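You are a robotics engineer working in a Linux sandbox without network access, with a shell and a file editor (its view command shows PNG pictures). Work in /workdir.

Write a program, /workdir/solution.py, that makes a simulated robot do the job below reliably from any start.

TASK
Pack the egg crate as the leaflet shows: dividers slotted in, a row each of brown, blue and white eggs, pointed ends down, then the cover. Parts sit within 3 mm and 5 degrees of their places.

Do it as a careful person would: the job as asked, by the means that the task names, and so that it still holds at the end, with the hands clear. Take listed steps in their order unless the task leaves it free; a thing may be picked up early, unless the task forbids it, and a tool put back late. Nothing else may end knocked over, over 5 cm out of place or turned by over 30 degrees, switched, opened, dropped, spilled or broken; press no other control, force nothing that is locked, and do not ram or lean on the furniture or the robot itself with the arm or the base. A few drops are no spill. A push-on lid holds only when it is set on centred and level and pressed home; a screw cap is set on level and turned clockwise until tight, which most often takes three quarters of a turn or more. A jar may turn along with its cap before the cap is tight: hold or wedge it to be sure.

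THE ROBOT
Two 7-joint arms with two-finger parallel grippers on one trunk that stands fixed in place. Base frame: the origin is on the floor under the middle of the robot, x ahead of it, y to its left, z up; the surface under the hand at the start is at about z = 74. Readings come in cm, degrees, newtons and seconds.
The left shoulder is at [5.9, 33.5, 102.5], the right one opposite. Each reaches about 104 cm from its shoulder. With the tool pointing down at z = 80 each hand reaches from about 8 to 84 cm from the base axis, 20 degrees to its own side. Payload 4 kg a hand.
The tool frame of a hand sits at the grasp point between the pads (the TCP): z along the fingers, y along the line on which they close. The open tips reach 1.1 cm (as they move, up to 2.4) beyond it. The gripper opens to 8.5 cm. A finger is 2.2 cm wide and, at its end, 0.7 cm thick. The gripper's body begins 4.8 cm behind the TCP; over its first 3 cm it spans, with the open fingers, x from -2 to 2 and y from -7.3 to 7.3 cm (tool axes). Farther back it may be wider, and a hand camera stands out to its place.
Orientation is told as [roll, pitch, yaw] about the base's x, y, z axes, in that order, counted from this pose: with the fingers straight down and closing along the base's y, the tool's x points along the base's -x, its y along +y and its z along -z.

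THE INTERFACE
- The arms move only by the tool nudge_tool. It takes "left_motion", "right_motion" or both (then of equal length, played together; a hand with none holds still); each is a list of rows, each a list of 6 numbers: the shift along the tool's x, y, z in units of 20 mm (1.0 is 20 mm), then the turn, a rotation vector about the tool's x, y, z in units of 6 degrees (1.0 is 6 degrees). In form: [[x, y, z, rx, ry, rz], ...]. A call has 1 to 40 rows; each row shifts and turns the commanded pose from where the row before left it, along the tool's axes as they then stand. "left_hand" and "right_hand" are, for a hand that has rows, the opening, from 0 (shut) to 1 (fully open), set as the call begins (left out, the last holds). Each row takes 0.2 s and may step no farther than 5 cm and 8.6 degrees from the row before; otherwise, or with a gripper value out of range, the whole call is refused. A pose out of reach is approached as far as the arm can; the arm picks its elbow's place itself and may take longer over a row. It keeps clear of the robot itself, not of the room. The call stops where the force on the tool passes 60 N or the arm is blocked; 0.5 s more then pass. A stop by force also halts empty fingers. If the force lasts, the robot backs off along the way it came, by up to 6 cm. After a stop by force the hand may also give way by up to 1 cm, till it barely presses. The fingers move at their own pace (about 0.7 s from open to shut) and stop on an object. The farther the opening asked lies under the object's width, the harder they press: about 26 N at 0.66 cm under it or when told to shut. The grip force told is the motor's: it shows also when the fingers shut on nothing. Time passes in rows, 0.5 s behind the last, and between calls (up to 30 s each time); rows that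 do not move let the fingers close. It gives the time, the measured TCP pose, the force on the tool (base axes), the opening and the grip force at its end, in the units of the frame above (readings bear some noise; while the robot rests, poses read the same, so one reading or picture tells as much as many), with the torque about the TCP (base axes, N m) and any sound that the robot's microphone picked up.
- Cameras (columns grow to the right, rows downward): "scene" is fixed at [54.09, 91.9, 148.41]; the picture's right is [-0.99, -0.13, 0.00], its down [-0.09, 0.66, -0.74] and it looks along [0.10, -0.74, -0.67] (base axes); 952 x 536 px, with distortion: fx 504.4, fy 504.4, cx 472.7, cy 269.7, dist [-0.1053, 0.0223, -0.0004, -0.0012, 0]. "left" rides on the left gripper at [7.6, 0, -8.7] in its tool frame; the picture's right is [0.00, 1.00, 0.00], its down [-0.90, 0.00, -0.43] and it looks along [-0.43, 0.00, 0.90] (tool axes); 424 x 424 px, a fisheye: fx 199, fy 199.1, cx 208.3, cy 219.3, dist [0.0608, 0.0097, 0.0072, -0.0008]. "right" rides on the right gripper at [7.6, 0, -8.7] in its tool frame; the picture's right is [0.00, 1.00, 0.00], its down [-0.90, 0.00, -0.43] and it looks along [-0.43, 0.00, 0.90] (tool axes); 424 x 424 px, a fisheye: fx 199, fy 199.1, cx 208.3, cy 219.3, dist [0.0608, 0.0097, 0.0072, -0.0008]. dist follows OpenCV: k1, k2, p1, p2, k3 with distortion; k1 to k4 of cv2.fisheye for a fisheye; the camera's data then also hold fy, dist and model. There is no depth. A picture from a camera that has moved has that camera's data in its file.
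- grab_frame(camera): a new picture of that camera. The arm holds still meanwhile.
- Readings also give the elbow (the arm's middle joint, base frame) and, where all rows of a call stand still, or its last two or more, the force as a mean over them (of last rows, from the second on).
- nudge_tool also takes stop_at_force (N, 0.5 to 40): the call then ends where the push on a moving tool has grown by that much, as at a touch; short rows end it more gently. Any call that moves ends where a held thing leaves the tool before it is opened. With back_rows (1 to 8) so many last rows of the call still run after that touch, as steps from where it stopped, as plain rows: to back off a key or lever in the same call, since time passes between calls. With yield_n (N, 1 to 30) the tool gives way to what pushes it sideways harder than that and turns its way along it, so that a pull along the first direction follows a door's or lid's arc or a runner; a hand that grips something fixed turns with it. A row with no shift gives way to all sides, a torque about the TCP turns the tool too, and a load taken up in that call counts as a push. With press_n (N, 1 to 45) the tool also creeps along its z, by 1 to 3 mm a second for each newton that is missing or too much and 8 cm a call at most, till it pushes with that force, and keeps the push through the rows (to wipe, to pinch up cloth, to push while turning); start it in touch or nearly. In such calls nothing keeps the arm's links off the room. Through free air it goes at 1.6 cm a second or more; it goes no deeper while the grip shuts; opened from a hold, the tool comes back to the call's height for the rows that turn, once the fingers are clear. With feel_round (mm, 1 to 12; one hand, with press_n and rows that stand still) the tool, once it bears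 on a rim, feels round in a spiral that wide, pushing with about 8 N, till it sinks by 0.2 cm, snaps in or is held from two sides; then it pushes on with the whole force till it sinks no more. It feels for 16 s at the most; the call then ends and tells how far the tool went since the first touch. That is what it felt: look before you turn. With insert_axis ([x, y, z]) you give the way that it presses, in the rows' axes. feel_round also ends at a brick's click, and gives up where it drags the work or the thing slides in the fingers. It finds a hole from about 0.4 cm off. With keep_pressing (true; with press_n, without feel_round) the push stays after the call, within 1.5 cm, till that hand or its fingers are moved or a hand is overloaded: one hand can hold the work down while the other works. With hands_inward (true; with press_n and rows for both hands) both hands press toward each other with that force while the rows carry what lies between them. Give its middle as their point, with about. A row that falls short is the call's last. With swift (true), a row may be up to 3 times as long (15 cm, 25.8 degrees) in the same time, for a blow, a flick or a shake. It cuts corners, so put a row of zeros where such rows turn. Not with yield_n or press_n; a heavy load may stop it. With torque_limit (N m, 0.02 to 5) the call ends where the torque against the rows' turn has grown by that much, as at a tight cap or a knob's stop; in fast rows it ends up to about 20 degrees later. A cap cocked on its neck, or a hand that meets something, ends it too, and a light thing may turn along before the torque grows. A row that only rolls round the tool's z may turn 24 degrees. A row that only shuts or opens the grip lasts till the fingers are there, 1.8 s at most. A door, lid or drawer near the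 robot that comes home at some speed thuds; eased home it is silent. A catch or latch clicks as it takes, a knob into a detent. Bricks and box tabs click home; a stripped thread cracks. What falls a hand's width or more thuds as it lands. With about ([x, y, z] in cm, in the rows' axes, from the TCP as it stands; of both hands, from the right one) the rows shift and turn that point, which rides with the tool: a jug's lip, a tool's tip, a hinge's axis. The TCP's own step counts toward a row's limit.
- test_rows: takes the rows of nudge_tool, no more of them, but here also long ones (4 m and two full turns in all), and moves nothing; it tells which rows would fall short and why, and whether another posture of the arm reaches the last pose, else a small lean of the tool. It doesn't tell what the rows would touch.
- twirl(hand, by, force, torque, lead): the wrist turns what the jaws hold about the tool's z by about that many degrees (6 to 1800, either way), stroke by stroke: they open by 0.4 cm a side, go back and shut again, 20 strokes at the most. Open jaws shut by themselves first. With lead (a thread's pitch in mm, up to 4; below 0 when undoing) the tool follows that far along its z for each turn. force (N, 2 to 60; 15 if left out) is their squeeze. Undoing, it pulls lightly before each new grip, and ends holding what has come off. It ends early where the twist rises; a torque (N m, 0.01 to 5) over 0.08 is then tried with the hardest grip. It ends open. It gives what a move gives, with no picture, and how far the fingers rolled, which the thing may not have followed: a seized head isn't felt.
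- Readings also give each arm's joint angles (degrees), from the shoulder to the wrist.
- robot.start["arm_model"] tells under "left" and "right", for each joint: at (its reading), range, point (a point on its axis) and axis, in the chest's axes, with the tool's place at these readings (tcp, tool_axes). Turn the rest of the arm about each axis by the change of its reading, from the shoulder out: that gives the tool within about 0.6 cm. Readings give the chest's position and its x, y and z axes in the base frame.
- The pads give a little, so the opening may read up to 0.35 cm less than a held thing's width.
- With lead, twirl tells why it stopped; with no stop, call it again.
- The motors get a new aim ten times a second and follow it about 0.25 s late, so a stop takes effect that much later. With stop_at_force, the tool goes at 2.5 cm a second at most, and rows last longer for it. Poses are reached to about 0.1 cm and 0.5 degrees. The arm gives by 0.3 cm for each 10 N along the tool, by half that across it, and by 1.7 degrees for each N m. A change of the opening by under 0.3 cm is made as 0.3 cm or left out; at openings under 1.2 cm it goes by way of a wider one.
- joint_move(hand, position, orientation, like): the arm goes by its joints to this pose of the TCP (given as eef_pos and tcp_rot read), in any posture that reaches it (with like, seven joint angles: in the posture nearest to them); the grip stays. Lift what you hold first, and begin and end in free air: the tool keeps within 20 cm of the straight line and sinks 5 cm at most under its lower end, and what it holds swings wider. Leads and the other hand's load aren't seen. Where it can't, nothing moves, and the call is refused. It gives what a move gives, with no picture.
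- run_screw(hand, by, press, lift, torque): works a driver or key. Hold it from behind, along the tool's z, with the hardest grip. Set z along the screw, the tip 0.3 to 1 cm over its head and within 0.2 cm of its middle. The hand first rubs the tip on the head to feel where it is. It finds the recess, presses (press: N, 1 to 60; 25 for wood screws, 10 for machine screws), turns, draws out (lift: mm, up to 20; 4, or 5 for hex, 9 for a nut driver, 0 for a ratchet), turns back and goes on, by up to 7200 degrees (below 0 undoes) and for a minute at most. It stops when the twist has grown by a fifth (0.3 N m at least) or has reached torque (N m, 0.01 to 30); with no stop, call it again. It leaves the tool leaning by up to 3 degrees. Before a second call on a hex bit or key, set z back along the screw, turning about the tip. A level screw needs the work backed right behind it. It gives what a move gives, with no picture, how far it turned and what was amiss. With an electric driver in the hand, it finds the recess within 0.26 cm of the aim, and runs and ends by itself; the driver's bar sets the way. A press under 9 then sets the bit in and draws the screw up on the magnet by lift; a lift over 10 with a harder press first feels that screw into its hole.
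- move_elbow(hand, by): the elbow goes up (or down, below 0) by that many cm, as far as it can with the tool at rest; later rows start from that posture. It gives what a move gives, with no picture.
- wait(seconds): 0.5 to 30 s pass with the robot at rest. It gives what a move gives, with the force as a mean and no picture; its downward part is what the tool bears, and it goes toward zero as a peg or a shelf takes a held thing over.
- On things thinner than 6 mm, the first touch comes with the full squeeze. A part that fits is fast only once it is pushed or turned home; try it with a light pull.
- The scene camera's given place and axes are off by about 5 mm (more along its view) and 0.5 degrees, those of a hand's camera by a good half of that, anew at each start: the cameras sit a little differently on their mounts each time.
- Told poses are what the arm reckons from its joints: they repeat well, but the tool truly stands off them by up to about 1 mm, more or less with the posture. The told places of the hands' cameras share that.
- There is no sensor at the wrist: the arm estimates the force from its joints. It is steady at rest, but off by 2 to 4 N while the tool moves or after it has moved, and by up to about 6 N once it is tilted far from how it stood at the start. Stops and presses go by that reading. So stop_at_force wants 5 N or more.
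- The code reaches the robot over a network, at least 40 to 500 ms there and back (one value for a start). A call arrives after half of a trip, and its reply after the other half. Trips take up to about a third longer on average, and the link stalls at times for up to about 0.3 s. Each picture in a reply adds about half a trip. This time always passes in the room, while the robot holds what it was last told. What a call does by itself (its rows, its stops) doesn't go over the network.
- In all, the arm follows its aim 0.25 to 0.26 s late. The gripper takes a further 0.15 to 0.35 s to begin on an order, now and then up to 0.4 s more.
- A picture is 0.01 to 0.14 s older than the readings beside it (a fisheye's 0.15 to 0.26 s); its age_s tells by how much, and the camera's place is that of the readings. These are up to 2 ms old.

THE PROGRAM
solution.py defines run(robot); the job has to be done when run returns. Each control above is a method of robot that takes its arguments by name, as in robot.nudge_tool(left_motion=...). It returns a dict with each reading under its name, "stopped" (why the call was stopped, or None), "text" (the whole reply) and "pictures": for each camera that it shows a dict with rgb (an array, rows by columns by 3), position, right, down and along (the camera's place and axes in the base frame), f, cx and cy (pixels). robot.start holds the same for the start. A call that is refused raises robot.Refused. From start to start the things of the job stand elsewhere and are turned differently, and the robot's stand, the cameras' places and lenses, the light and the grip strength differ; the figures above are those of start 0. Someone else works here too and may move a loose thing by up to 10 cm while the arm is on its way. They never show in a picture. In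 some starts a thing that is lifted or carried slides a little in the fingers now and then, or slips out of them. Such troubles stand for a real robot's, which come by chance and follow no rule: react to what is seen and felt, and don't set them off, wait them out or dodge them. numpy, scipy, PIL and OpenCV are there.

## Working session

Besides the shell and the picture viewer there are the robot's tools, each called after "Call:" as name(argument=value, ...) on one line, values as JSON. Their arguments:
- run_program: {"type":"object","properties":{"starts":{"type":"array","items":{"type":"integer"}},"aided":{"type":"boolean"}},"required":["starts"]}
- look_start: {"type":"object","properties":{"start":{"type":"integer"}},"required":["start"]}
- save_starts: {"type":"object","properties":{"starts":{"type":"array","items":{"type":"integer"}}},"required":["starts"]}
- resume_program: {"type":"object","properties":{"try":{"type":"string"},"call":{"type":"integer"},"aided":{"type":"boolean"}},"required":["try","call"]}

Start 0 reads:
t: 0.0
left_eef_pos: [51.25, 18.07, 102.12]
left_tcp_rot: [0.0, 0.0, -0.1]
left_ft_force: [0.0, 0.0, 0.0]
left_wrist_torque: [0.0, 0.0, 0.0]
left_opening: 8.51
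left_gripper_force: 0.2
left_joint angles: [-5.5, 29.1, -38.8, 79.2, 18.1, 78.0, 146.5]
left_elbow: [25.89, 35.61, 139.5]
right_eef_pos: [42.55, -17.52, 106.35]
right_tcp_rot: [0.0, 0.0, -0.1]
right_ft_force: [0.0, 0.0, 0.0]
right_wrist_torque: [0.0, 0.0, 0.0]
right_opening: 8.51
right_gripper_force: 0.1
right_joint angles: [-11.2, 17.4, -45.9, 88.2, 12.6, 79.7, 144.3]
right_elbow: [17.79, -36.09, 142.78]
chest position: [0.01, -0.0, 102.49]
chest axes: [[1.0, -0.0002, 0.0], [0.0002, 1.0, 0.0], [0.0, 0.0, 1.0]]
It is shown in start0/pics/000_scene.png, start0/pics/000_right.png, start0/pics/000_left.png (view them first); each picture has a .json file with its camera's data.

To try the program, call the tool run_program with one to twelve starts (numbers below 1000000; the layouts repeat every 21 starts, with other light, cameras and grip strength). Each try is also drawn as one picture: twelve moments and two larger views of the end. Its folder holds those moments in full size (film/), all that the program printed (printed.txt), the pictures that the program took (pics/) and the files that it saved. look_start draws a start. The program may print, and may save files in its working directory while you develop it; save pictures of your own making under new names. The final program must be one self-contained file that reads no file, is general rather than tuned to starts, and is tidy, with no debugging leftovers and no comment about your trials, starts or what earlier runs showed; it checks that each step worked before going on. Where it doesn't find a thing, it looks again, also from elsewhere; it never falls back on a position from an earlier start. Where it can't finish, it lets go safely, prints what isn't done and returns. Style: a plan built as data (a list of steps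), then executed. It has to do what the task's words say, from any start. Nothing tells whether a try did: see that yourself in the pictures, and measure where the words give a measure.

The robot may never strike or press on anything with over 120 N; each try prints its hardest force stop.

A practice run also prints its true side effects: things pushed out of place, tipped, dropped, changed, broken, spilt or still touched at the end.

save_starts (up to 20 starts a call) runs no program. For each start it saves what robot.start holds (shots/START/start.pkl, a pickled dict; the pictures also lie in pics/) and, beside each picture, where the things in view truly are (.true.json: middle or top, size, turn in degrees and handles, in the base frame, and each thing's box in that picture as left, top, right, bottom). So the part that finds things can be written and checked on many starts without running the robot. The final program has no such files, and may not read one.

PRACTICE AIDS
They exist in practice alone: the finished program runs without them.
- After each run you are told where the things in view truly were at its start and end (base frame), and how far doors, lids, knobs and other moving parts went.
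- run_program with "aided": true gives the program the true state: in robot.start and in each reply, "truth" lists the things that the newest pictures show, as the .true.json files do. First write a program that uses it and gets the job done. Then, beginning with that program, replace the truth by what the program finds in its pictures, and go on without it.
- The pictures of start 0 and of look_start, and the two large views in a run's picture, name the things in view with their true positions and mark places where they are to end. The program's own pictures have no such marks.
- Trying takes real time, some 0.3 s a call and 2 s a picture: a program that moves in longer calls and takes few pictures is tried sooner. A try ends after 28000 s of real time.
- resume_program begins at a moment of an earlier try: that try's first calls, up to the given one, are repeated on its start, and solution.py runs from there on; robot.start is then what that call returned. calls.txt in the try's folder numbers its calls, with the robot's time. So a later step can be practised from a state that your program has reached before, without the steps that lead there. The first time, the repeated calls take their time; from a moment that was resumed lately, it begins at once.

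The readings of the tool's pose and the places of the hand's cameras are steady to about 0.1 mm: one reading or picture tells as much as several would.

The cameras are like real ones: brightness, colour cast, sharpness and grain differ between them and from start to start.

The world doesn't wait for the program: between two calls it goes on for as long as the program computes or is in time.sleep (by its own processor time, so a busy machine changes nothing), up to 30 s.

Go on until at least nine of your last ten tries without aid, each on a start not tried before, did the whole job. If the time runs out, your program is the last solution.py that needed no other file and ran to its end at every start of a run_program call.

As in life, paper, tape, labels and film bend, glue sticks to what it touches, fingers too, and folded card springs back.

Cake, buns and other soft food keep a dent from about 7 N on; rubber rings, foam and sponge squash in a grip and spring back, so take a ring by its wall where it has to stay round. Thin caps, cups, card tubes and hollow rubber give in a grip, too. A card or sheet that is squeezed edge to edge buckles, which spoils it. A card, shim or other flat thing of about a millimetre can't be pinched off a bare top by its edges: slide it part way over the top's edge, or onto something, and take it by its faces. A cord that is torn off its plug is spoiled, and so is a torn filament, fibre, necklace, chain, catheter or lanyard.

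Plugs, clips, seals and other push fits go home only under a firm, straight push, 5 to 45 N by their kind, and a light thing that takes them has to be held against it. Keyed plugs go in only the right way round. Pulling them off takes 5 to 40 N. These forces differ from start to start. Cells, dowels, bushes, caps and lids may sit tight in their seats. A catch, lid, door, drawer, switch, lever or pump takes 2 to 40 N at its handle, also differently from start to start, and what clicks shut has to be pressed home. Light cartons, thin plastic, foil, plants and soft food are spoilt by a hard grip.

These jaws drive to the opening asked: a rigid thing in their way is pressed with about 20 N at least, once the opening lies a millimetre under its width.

```bash
cd /workdir; ls -laR . | head -50; cat start0/pics/*.json; nproc; free -g; python3 -c "import cv2, scipy, numpy; print(cv2.__version__, scipy.__version__, numpy.__version__)"; pip list 2>/dev/null
```

```text
.:
total 16
drwxr-xr-x  4 agent agent 4096 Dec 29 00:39 .
drwxr-xr-x 22 root  root  4096 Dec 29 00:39 ..
drwxr-xr-x  2 agent agent 4096 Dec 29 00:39 pics
drwxr-xr-x  3 agent agent 4096 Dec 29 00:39 start0

./pics:
total 8
drwxr-xr-x 2 agent agent 4096 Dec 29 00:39 .
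drwxr-xr-x 4 agent agent 4096 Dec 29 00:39 ..

./start0:
total 12
drwxr-xr-x 3 agent agent 4096 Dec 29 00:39 .
drwxr-xr-x 4 agent agent 4096 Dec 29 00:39 ..
drwxr-xr-x 2 agent agent 4096 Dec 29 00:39 pics

./start0/pics:
total 1376
drwxr-xr-x 2 agent agent   4096 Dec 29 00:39 .
drwxr-xr-x 3 agent agent   4096 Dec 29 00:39 ..
-rw-r--r-- 1 agent agent    270 Jan  1  1970 000_left.json
-rw-r--r-- 1 agent agent 274823 Jan  1  1970 000_left.png
-rw-r--r-- 1 agent agent    267 Jan  1  1970 000_right.json
-rw-r--r-- 1 agent agent 285000 Jan  1  1970 000_right.png
-rw-r--r-- 1 agent agent    276 Jan  1  1970 000_scene.json
-rw-r--r-- 1 agent agent 821049 Jan  1  1970 000_scene.png
{"position": [43.63, 17.97, 110.83], "right": [0.0014, 1.0, 0.0004], "down": [0.9023, -0.0014, 0.4312], "along": [0.4312, -0.0002, -0.9023], "f": 199.0, "cx": 208.3, "cy": 219.3, "fy": 199.1, "dist": [0.0608, 0.0097, 0.0072, -0.0008], "model": "fisheye", "age_s": 0.222}{"position": [34.96, -17.46, 114.96], "right": [0.0012, 1.0, 0.0006], "down": [0.9021, -0.0014, 0.4314], "along": [0.4314, 0.0, -0.9021], "f": 199.0, "cx": 208.3, "cy": 219.3, "fy": 199.1, "dist": [0.0608, 0.0097, 0.0072, -0.0008], "model": "fisheye", "age_s": 0.186}{"position": [54.09, 91.9, 148.41], "right": [-0.9914, -0.1311, 0.0], "down": [-0.0875, 0.6616, -0.7448], "along": [0.0976, -0.7383, -0.6673], "f": 504.4, "cx": 472.7, "cy": 269.7, "fy": 504.4, "dist": [-0.1053, 0.0223, -0.0004, -0.0012, 0], "model": "radial", "age_s": 0.028}2
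               total        used        free      shared  buff/cache   available
Mem:               3           0           3           0           0           3
Swap:              0           0           0
4.12.0 1.16.1 2.3.5
```

View /workdir/start0/pics/000_scene.png

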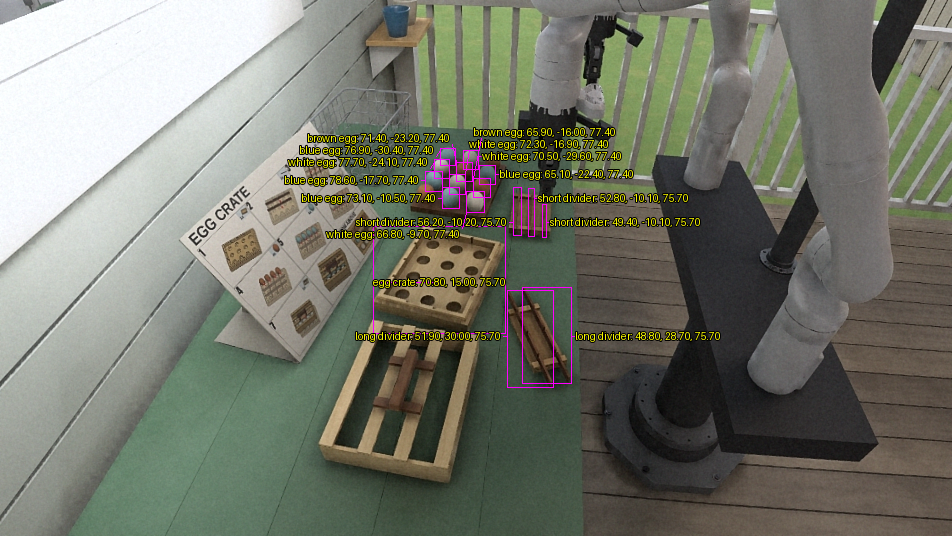

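View /workdir/start0/pics/000_left.png

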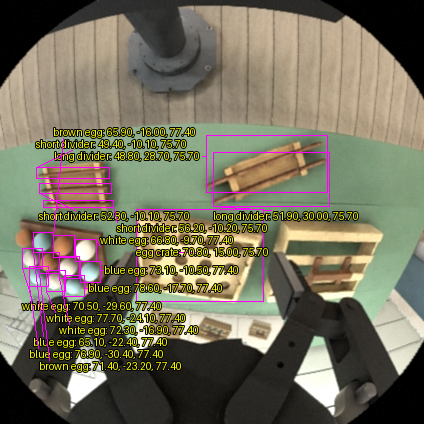

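View /workdir/start0/pics/000_right.png

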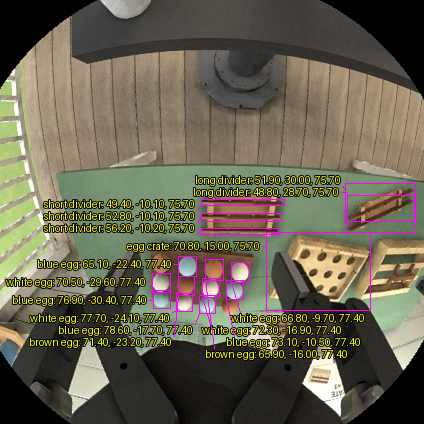

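Call:
save_starts(starts=[0,1,2,3,4,5,6,7,8,9,10,11,12,13,14,15,16,17,18,19])

```text
shots/0: start.pkl, pics/000_scene.true.json, pics/000_right.true.json, pics/000_left.true.json
shots/1: start.pkl, pics/000_scene.true.json, pics/000_right.true.json, pics/000_left.true.json
shots/2: start.pkl, pics/000_scene.true.json, pics/000_right.true.json, pics/000_left.true.json
shots/3: start.pkl, pics/000_scene.true.json, pics/000_right.true.json, pics/000_left.true.json
shots/4: start.pkl, pics/000_scene.true.json, pics/000_right.true.json, pics/000_left.true.json
shots/5: start.pkl, pics/000_scene.true.json, pics/000_right.true.json, pics/000_left.true.json
shots/6: start.pkl, pics/000_scene.true.json, pics/000_right.true.json, pics/000_left.true.json
shots/7: start.pkl, pics/000_scene.true.json, pics/000_right.true.json, pics/000_left.true.json
shots/8: start.pkl, pics/000_scene.true.json, pics/000_right.true.json, pics/000_left.true.json
shots/9: start.pkl, pics/000_scene.true.json, pics/000_right.true.json, pics/000_left.true.json
shots/10: start.pkl, pics/000_scene.true.json, pics/000_right.true.json, pics/000_left.true.json
shots/11: start.pkl, pics/000_scene.true.json, pics/000_right.true.json, pics/000_left.true.json
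shots/12: start.pkl, pics/000_scene.true.json, pics/000_right.true.json, pics/000_left.true.json
shots/13: start.pkl, pics/000_scene.true.json, pics/000_right.true.json, pics/000_left.true.json
shots/14: start.pkl, pics/000_scene.true.json, pics/000_right.true.json, pics/000_left.true.json
shots/15: start.pkl, pics/000_scene.true.json, pics/000_right.true.json, pics/000_left.true.json
shots/16: start.pkl, pics/000_scene.true.json, pics/000_right.true.json, pics/000_left.true.json
shots/17: start.pkl, pics/000_scene.true.json, pics/000_right.true.json, pics/000_left.true.json
shots/18: start.pkl, pics/000_scene.true.json, pics/000_right.true.json, pics/000_left.true.json
shots/19: start.pkl, pics/000_scene.true.json, pics/000_right.true.json, pics/000_left.true.json
```

```bash
cd /workdir; ls -R shots/0; python3 -c "
import json
for e in json.load(open('shots/0/pics/000_scene.true.json')): print(e)
" ; cat shots/0/pics/000_scene.true.json | head -c 1500; python3 -c "
import pickle
s=pickle.load(open('shots/0/start.pkl','rb'))
for k,v in s.items():
    if k!='pictures': print(k,':',v)
for k,v in s['pictures'].items(): print(k,{a:(b if a!='rgb' else b.shape) for a,b in v.items()})
"
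```

```text
shots/0:
pics
start.pkl

shots/0/pics:
000_left.json
000_left.png
000_left.true.json
000_right.json
000_right.png
000_right.true.json
000_scene.json
000_scene.png
000_scene.true.json
time_s
things
{"time_s": 0.0, "things": [{"name": "egg crate", "centre": [70.8, 15.0, 75.7], "size": [25.7, 20.1, 3.4], "yaw": -101.0, "tilt": 0, "foot_top_z": [74.0, 77.4], "box": [373, 226, 505, 333]}, {"name": "long divider", "centre": [48.8, 28.7, 75.7], "size": [23.3, 0.4, 1.8], "yaw": -67.0, "tilt": 0, "foot_top_z": [74.8, 76.6], "box": [522, 287, 571, 383]}, {"name": "long divider", "centre": [51.9, 30.0, 75.7], "size": [23.3, 0.4, 1.8], "yaw": -67.0, "tilt": 0, "foot_top_z": [74.8, 76.6], "box": [507, 290, 553, 387]}, {"name": "short divider", "centre": [49.4, -10.1, 75.7], "size": [17.7, 0.4, 1.8], "yaw": -91.0, "tilt": 0, "foot_top_z": [74.8, 76.6], "box": [542, 204, 546, 237]}, {"name": "short divider", "centre": [52.8, -10.1, 75.7], "size": [17.7, 0.4, 1.8], "yaw": -91.0, "tilt": 0, "foot_top_z": [74.8, 76.6], "box": [528, 188, 534, 236]}, {"name": "short divider", "centre": [56.2, -10.2, 75.7], "size": [17.7, 0.4, 1.8], "yaw": -91.0, "tilt": 0, "foot_top_z": [74.8, 76.6], "box": [513, 187, 521, 235]}, {"name": "white egg", "centre": [70.5, -29.6, 77.4], "size": [4.3, 4.3, 5.7], "yaw": -98.0, "tilt": 0, "foot_top_z": [74.6, 80.3], "box": [463, 150, 478, 169]}, {"name": "white egg", "centre": [66.8, -9.7, 77.4], "size": [4.3, 4.3, 5.7], "yaw": -98.0, "tilt": 0, "foot_top_z": [74.6, 80.3], "box": [466, 191, 484, 212]}, {"name": "white egg", "centre": [77.7, -24.1, 77.4], "size": [4.3, 4.3, 5.7], "yaw": -98.0, "tilt": 0, "foot_top_z": [74.6, 80.3], "box": [434, 159, 449, 178]}, {"stopped : None
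text : t: 0.0
left_eef_pos: [51.25, 18.07, 102.12]
left_tcp_rot: [0.0, 0.0, -0.1]
left_ft_force: [0.0, 0.0, 0.0]
left_wrist_torque: [0.0, 0.0, 0.0]
left_opening: 8.51
left_gripper_force: 0.2
left_joint angles: [-5.5, 29.1, -38.8, 79.2, 18.1, 78.0, 146.5]
left_elbow: [25.89, 35.61, 139.5]
right_eef_pos: [42.55, -17.52, 106.35]
right_tcp_rot: [0.0, 0.0, -0.1]
right_ft_force: [0.0, 0.0, 0.0]
right_wrist_torque: [0.0, 0.0, 0.0]
right_opening: 8.51
right_gripper_force: 0.1
right_joint angles: [-11.2, 17.4, -45.9, 88.2, 12.6, 79.7, 144.3]
right_elbow: [17.79, -36.09, 142.78]
chest position: [0.01, -0.0, 102.49]
chest axes: [[1.0, -0.0002, 0.0], [0.0002, 1.0, 0.0], [0.0, 0.0, 1.0]]
t : 0.0
left_eef_pos : [51.25, 18.07, 102.12]
left_tcp_rot : [0.0, 0.0, -0.1]
left_ft_force : [0.0, 0.0, 0.0]
left_wrist_torque : [0.0, 0.0, 0.0]
left_opening : 8.51
left_gripper_force : 0.2
left_joint angles : [-5.5, 29.1, -38.8, 79.2, 18.1, 78.0, 146.5]
left_elbow : [25.89, 35.61, 139.5]
right_eef_pos : [42.55, -17.52, 106.35]
right_tcp_rot : [0.0, 0.0, -0.1]
right_ft_force : [0.0, 0.0, 0.0]
right_wrist_torque : [0.0, 0.0, 0.0]
right_opening : 8.51
right_gripper_force : 0.1
right_joint angles : [-11.2, 17.4, -45.9, 88.2, 12.6, 79.7, 144.3]
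right_elbow : [17.79, -36.09, 142.78]
chest position : [0.01, -0.0, 102.49]
chest axes : [[1.0, -0.0002, 0.0], [0.0002, 1.0, 0.0], [0.0, 0.0, 1.0]]
arm_model : {'left': {'at': [-5.46, 29.06, -38.75, 79.23, 18.12, 77.97, 146.54], 'range': [[-175.0, 175.0], [-126.0, 126.0], [-175.0, 175.0], [2.0, 145.0], [-175.0, 175.0], [-117.0, 117.0], [-175.0, 175.0]], 'point': [[6.0, 33.0, -12.84], [5.95, 33.53, 0.0], [16.06, 35.14, 18.39], [25.93, 35.59, 36.97], [42.63, 23.81, 32.82], [51.26, 18.08, 30.6], [51.24, 18.07, 13.86]], 'axis': [[0.0, 0.0, -1.0], [-0.0952, 0.9955, 0.0], [0.4835, 0.0462, 0.8741], [0.4704, 0.8284, -0.304], [0.8155, -0.5397, -0.2088], [0.5519, 0.8339, 0.0001], [-0.0002, 0.0003, -1.0]], 'slides': [False, False, False, False, False, False, False], 'tcp': [51.24, 18.07, -0.35], 'tool_axes': [[-1.0, 0.0007, 0.0002], [0.0007, 1.0, 0.0003], [-0.0002, 0.0003, -1.0]]}, 'right': {'at': [-11.2, 17.38, -45.86, 88.21, 12.57, 79.7, 144.34], 'range': [[-175.0, 175.0], [-126.0, 126.0], [-175.0, 175.0], [2.0, 145.0], [-175.0, 175.0], [-117.0, 117.0], [-175.0, 175.0]], 'point': [[6.0, -33.0, -12.84], [5.9, -33.53, 0.0], [11.94, -35.37, 20.08], [17.76, -36.07, 40.29], [34.09, -23.61, 36.72], [42.56, -17.53, 34.83], [42.56, -17.51, 18.08]], 'axis': [[0.0, 0.0, 1.0], [0.1943, 0.9809, 0.0], [-0.293, 0.058, -0.9544], [-0.5366, 0.8162, 0.2144], [-0.8001, -0.5728, 0.1781], [-0.5821, 0.8131, 0.0003], [-0.0005, -0.0007, 1.0]], 'slides': [False, False, False, False, False, False, False], 'tcp': [42.56, -17.5, 3.88], 'tool_axes': [[-1.0, 0.001, -0.0005], [0.001, 1.0, 0.0007], [0.0005, 0.0007, -1.0]]}}
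scene {'position': array([ 54.09,  91.9 , 148.41]), 'right': array([-0.9914, -0.1311,  0.    ]), 'down': array([-0.0875,  0.6616, -0.7448]), 'along': array([ 0.0976, -0.7383, -0.6673]), 'f': 504.4, 'cx': 472.7, 'cy': 269.7, 'fy': 504.4, 'dist': array([-0.1053,  0.0223, -0.0004, -0.0012,  0.    ]), 'model': 'radial', 'age_s': 0.028, 'rgb': (536, 952, 3)}
right {'position': array([ 34.96, -17.46, 114.96]), 'right': array([1.2e-03, 1.0e+00, 6.0e-04]), 'down': array([ 0.9021, -0.0014,  0.4314]), 'along': array([ 0.4314,  0.    , -0.9021]), 'f': 199.0, 'cx': 208.3, 'cy': 219.3, 'fy': 199.1, 'dist': array([ 0.0608,  0.0097,  0.0072, -0.0008]), 'model': 'fisheye', 'age_s': 0.186, 'rgb': (424, 424, 3)}
left {'position': array([ 43.63,  17.97, 110.83]), 'right': array([1.4e-03, 1.0e+00, 4.0e-04]), 'down': array([ 0.9023, -0.0014,  0.4312]), 'along': array([ 4.312e-01, -2.000e-04, -9.023e-01]), 'f': 199.0, 'cx': 208.3, 'cy': 219.3, 'fy': 199.1, 'dist': array([ 0.0608,  0.0097,  0.0072, -0.0008]), 'model': 'fisheye', 'age_s': 0.222, 'rgb': (424, 424, 3)}
```

Call:
save_starts(starts=[20,21,22,23,24,25,26,27,28,29,30,31,32,33,34,35,36,37,38,39])

```text
shots/20: start.pkl, pics/000_scene.true.json, pics/000_right.true.json, pics/000_left.true.json
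shots/21: start.pkl, pics/000_scene.true.json, pics/000_right.true.json, pics/000_left.true.json
shots/22: start.pkl, pics/000_scene.true.json, pics/000_right.true.json, pics/000_left.true.json
shots/23: start.pkl, pics/000_scene.true.json, pics/000_right.true.json, pics/000_left.true.json
shots/24: start.pkl, pics/000_scene.true.json, pics/000_right.true.json, pics/000_left.true.json
shots/25: start.pkl, pics/000_scene.true.json, pics/000_right.true.json, pics/000_left.true.json
shots/26: start.pkl, pics/000_scene.true.json, pics/000_right.true.json, pics/000_left.true.json
shots/27: start.pkl, pics/000_scene.true.json, pics/000_right.true.json, pics/000_left.true.json
shots/28: start.pkl, pics/000_scene.true.json, pics/000_right.true.json, pics/000_left.true.json
shots/29: start.pkl, pics/000_scene.true.json, pics/000_right.true.json, pics/000_left.true.json
shots/30: start.pkl, pics/000_scene.true.json, pics/000_right.true.json, pics/000_left.true.json
shots/31: start.pkl, pics/000_scene.true.json, pics/000_right.true.json, pics/000_left.true.json
shots/32: start.pkl, pics/000_scene.true.json, pics/000_right.true.json, pics/000_left.true.json
shots/33: start.pkl, pics/000_scene.true.json, pics/000_right.true.json, pics/000_left.true.json
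shots/34: start.pkl, pics/000_scene.true.json, pics/000_right.true.json, pics/000_left.true.json
shots/35: start.pkl, pics/000_scene.true.json, pics/000_right.true.json, pics/000_left.true.json
shots/36: start.pkl, pics/000_scene.true.json, pics/000_right.true.json, pics/000_left.true.json
shots/37: start.pkl, pics/000_scene.true.json, pics/000_right.true.json, pics/000_left.true.json
shots/38: start.pkl, pics/000_scene.true.json, pics/000_right.true.json, pics/000_left.true.json
shots/39: start.pkl, pics/000_scene.true.json, pics/000_right.true.json, pics/000_left.true.json
```

```bash
cd /workdir; python3 -c "
import json
for c in ['scene','left','right']:
  print(c)
  for e in json.load(open('shots/0/pics/000_%s.true.json'%c))['things']: print(e)
"; python3 -c "
import cv2
im=cv2.imread('shots/0/pics/000_scene.png')
cv2.imwrite('/tmp/a.png',cv2.resize(im[110:370,170:400],None,fx=5,fy=5,interpolation=cv2.INTER_CUBIC))
cv2.imwrite('/tmp/b.png',cv2.resize(im[130:500,300:600],None,fx=3.5,fy=3.5,interpolation=cv2.INTER_CUBIC))
"
```

```text
scene
{'name': 'egg crate', 'centre': [70.8, 15.0, 75.7], 'size': [25.7, 20.1, 3.4], 'yaw': -101.0, 'tilt': 0, 'foot_top_z': [74.0, 77.4], 'box': [373, 226, 505, 333]}
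{'name': 'long divider', 'centre': [48.8, 28.7, 75.7], 'size': [23.3, 0.4, 1.8], 'yaw': -67.0, 'tilt': 0, 'foot_top_z': [74.8, 76.6], 'box': [522, 287, 571, 383]}
{'name': 'long divider', 'centre': [51.9, 30.0, 75.7], 'size': [23.3, 0.4, 1.8], 'yaw': -67.0, 'tilt': 0, 'foot_top_z': [74.8, 76.6], 'box': [507, 290, 553, 387]}
{'name': 'short divider', 'centre': [49.4, -10.1, 75.7], 'size': [17.7, 0.4, 1.8], 'yaw': -91.0, 'tilt': 0, 'foot_top_z': [74.8, 76.6], 'box': [542, 204, 546, 237]}
{'name': 'short divider', 'centre': [52.8, -10.1, 75.7], 'size': [17.7, 0.4, 1.8], 'yaw': -91.0, 'tilt': 0, 'foot_top_z': [74.8, 76.6], 'box': [528, 188, 534, 236]}
{'name': 'short divider', 'centre': [56.2, -10.2, 75.7], 'size': [17.7, 0.4, 1.8], 'yaw': -91.0, 'tilt': 0, 'foot_top_z': [74.8, 76.6], 'box': [513, 187, 521, 235]}
{'name': 'white egg', 'centre': [70.5, -29.6, 77.4], 'size': [4.3, 4.3, 5.7], 'yaw': -98.0, 'tilt': 0, 'foot_top_z': [74.6, 80.3], 'box': [463, 150, 478, 169]}
{'name': 'white egg', 'centre': [66.8, -9.7, 77.4], 'size': [4.3, 4.3, 5.7], 'yaw': -98.0, 'tilt': 0, 'foot_top_z': [74.6, 80.3], 'box': [466, 191, 484, 212]}
{'name': 'white egg', 'centre': [77.7, -24.1, 77.4], 'size': [4.3, 4.3, 5.7], 'yaw': -98.0, 'tilt': 0, 'foot_top_z': [74.6, 80.3], 'box': [434, 159, 449, 178]}
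{'name': 'white egg', 'centre': [72.3, -16.9, 77.4], 'size': [4.3, 4.3, 5.7], 'yaw': -98.0, 'tilt': 0, 'foot_top_z': [74.6, 80.3], 'box': [449, 174, 465, 194]}
{'name': 'blue egg', 'centre': [65.1, -22.4, 77.4], 'size': [4.3, 4.3, 5.7], 'yaw': -98.0, 'tilt': 0, 'foot_top_z': [74.6, 80.3], 'box': [479, 165, 495, 184]}
{'name': 'blue egg', 'centre': [76.9, -30.4, 77.4], 'size': [4.3, 4.3, 5.7], 'yaw': -98.0, 'tilt': 0, 'foot_top_z': [74.6, 80.3], 'box': [440, 148, 455, 165]}
{'name': 'blue egg', 'centre': [73.1, -10.5, 77.4], 'size': [4.3, 4.3, 5.7], 'yaw': -98.0, 'tilt': 0, 'foot_top_z': [74.6, 80.3], 'box': [442, 187, 459, 208]}
{'name': 'blue egg', 'centre': [78.6, -17.7, 77.4], 'size': [4.3, 4.3, 5.7], 'yaw': -98.0, 'tilt': 0, 'foot_top_z': [74.6, 80.3], 'box': [425, 171, 442, 191]}
{'name': 'brown egg', 'centre': [71.4, -23.2, 77.4], 'size': [4.3, 4.3, 5.7], 'yaw': -98.0, 'tilt': 0, 'foot_top_z': [74.6, 80.3], 'box': [456, 162, 472, 181]}
{'name': 'brown egg', 'centre': [65.9, -16.0, 77.4], 'size': [4.3, 4.3, 5.7], 'yaw': -98.0, 'tilt': 0, 'foot_top_z': [74.6, 80.3], 'box': [473, 178, 490, 197]}
left
{'name': 'egg crate', 'centre': [70.8, 15.0, 75.7], 'size': [25.7, 20.1, 3.4], 'yaw': -101.0, 'tilt': 0, 'foot_top_z': [74.0, 77.4], 'box': [136, 209, 263, 301]}
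{'name': 'long divider', 'centre': [48.8, 28.7, 75.7], 'size': [23.3, 0.4, 1.8], 'yaw': -67.0, 'tilt': 0, 'foot_top_z': [74.8, 76.6], 'box': [206, 135, 327, 192]}
{'name': 'long divider', 'centre': [51.9, 30.0, 75.7], 'size': [23.3, 0.4, 1.8], 'yaw': -67.0, 'tilt': 0, 'foot_top_z': [74.8, 76.6], 'box': [213, 152, 329, 206]}
{'name': 'short divider', 'centre': [49.4, -10.1, 75.7], 'size': [17.7, 0.4, 1.8], 'yaw': -91.0, 'tilt': 0, 'foot_top_z': [74.8, 76.6], 'box': [36, 167, 109, 178]}
{'name': 'short divider', 'centre': [52.8, -10.1, 75.7], 'size': [17.7, 0.4, 1.8], 'yaw': -91.0, 'tilt': 0, 'foot_top_z': [74.8, 76.6], 'box': [39, 183, 111, 193]}
{'name': 'short divider', 'centre': [56.2, -10.2, 75.7], 'size': [17.7, 0.4, 1.8], 'yaw': -91.0, 'tilt': 0, 'foot_top_z': [74.8, 76.6], 'box': [43, 200, 113, 207]}
{'name': 'white egg', 'centre': [70.5, -29.6, 77.4], 'size': [4.3, 4.3, 5.7], 'yaw': -98.0, 'tilt': 0, 'foot_top_z': [74.6, 80.3], 'box': [22, 248, 42, 268]}
{'name': 'white egg', 'centre': [66.8, -9.7, 77.4], 'size': [4.3, 4.3, 5.7], 'yaw': -98.0, 'tilt': 0, 'foot_top_z': [74.6, 80.3], 'box': [75, 239, 96, 261]}
{'name': 'white egg', 'centre': [77.7, -24.1, 77.4], 'size': [4.3, 4.3, 5.7], 'yaw': -98.0, 'tilt': 0, 'foot_top_z': [74.6, 80.3], 'box': [46, 270, 65, 291]}
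{'name': 'white egg', 'centre': [72.3, -16.9, 77.4], 'size': [4.3, 4.3, 5.7], 'yaw': -98.0, 'tilt': 0, 'foot_top_z': [74.6, 80.3], 'box': [59, 256, 79, 278]}
{'name': 'blue egg', 'centre': [65.1, -22.4, 77.4], 'size': [4.3, 4.3, 5.7], 'yaw': -98.0, 'tilt': 0, 'foot_top_z': [74.6, 80.3], 'box': [33, 232, 53, 252]}
{'name': 'blue egg', 'centre': [76.9, -30.4, 77.4], 'size': [4.3, 4.3, 5.7], 'yaw': -98.0, 'tilt': 0, 'foot_top_z': [74.6, 80.3], 'box': [29, 266, 48, 286]}
{'name': 'blue egg', 'centre': [73.1, -10.5, 77.4], 'size': [4.3, 4.3, 5.7], 'yaw': -98.0, 'tilt': 0, 'foot_top_z': [74.6, 80.3], 'box': [80, 261, 100, 282]}
{'name': 'blue egg', 'centre': [78.6, -17.7, 77.4], 'size': [4.3, 4.3, 5.7], 'yaw': -98.0, 'tilt': 0, 'foot_top_z': [74.6, 80.3], 'box': [64, 275, 84, 296]}
{'name': 'brown egg', 'centre': [71.4, -23.2, 77.4], 'size': [4.3, 4.3, 5.7], 'yaw': -98.0, 'tilt': 0, 'foot_top_z': [74.6, 80.3], 'box': [39, 252, 59, 273]}
{'name': 'brown egg', 'centre': [65.9, -16.0, 77.4], 'size': [4.3, 4.3, 5.7], 'yaw': -98.0, 'tilt': 0, 'foot_top_z': [74.6, 80.3], 'box': [53, 235, 74, 257]}
right
{'name': 'egg crate', 'centre': [70.8, 15.0, 75.7], 'size': [25.7, 20.1, 3.4], 'yaw': -101.0, 'tilt': 0, 'foot_top_z': [74.0, 77.4], 'box': [266, 232, 370, 310]}
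{'name': 'long divider', 'centre': [48.8, 28.7, 75.7], 'size': [23.3, 0.4, 1.8], 'yaw': -67.0, 'tilt': 0, 'foot_top_z': [74.8, 76.6], 'box': [345, 183, 415, 221]}
{'name': 'long divider', 'centre': [51.9, 30.0, 75.7], 'size': [23.3, 0.4, 1.8], 'yaw': -67.0, 'tilt': 0, 'foot_top_z': [74.8, 76.6], 'box': [347, 195, 414, 232]}
{'name': 'short divider', 'centre': [49.4, -10.1, 75.7], 'size': [17.7, 0.4, 1.8], 'yaw': -91.0, 'tilt': 0, 'foot_top_z': [74.8, 76.6], 'box': [201, 199, 284, 205]}
{'name': 'short divider', 'centre': [52.8, -10.1, 75.7], 'size': [17.7, 0.4, 1.8], 'yaw': -91.0, 'tilt': 0, 'foot_top_z': [74.8, 76.6], 'box': [201, 213, 281, 221]}
{'name': 'short divider', 'centre': [56.2, -10.2, 75.7], 'size': [17.7, 0.4, 1.8], 'yaw': -91.0, 'tilt': 0, 'foot_top_z': [74.8, 76.6], 'box': [201, 228, 279, 234]}
{'name': 'white egg', 'centre': [70.5, -29.6, 77.4], 'size': [4.3, 4.3, 5.7], 'yaw': -98.0, 'tilt': 0, 'foot_top_z': [74.6, 80.3], 'box': [152, 273, 170, 292]}
{'name': 'white egg', 'centre': [66.8, -9.7, 77.4], 'size': [4.3, 4.3, 5.7], 'yaw': -98.0, 'tilt': 0, 'foot_top_z': [74.6, 80.3], 'box': [231, 262, 249, 282]}
{'name': 'white egg', 'centre': [77.7, -24.1, 77.4], 'size': [4.3, 4.3, 5.7], 'yaw': -98.0, 'tilt': 0, 'foot_top_z': [74.6, 80.3], 'box': [176, 293, 192, 311]}
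{'name': 'white egg', 'centre': [72.3, -16.9, 77.4], 'size': [4.3, 4.3, 5.7], 'yaw': -98.0, 'tilt': 0, 'foot_top_z': [74.6, 80.3], 'box': [202, 278, 219, 297]}
{'name': 'blue egg', 'centre': [65.1, -22.4, 77.4], 'size': [4.3, 4.3, 5.7], 'yaw': -98.0, 'tilt': 0, 'foot_top_z': [74.6, 80.3], 'box': [178, 256, 196, 276]}
{'name': 'blue egg', 'centre': [76.9, -30.4, 77.4], 'size': [4.3, 4.3, 5.7], 'yaw': -98.0, 'tilt': 0, 'foot_top_z': [74.6, 80.3], 'box': [153, 290, 170, 308]}
{'name': 'blue egg', 'centre': [73.1, -10.5, 77.4], 'size': [4.3, 4.3, 5.7], 'yaw': -98.0, 'tilt': 0, 'foot_top_z': [74.6, 80.3], 'box': [226, 280, 243, 299]}
{'name': 'blue egg', 'centre': [78.6, -17.7, 77.4], 'size': [4.3, 4.3, 5.7], 'yaw': -98.0, 'tilt': 0, 'foot_top_z': [74.6, 80.3], 'box': [199, 295, 215, 313]}
{'name': 'brown egg', 'centre': [71.4, -23.2, 77.4], 'size': [4.3, 4.3, 5.7], 'yaw': -98.0, 'tilt': 0, 'foot_top_z': [74.6, 80.3], 'box': [178, 276, 194, 295]}
{'name': 'brown egg', 'centre': [65.9, -16.0, 77.4], 'size': [4.3, 4.3, 5.7], 'yaw': -98.0, 'tilt': 0, 'foot_top_z': [74.6, 80.3], 'box': [205, 259, 223, 280]}
```

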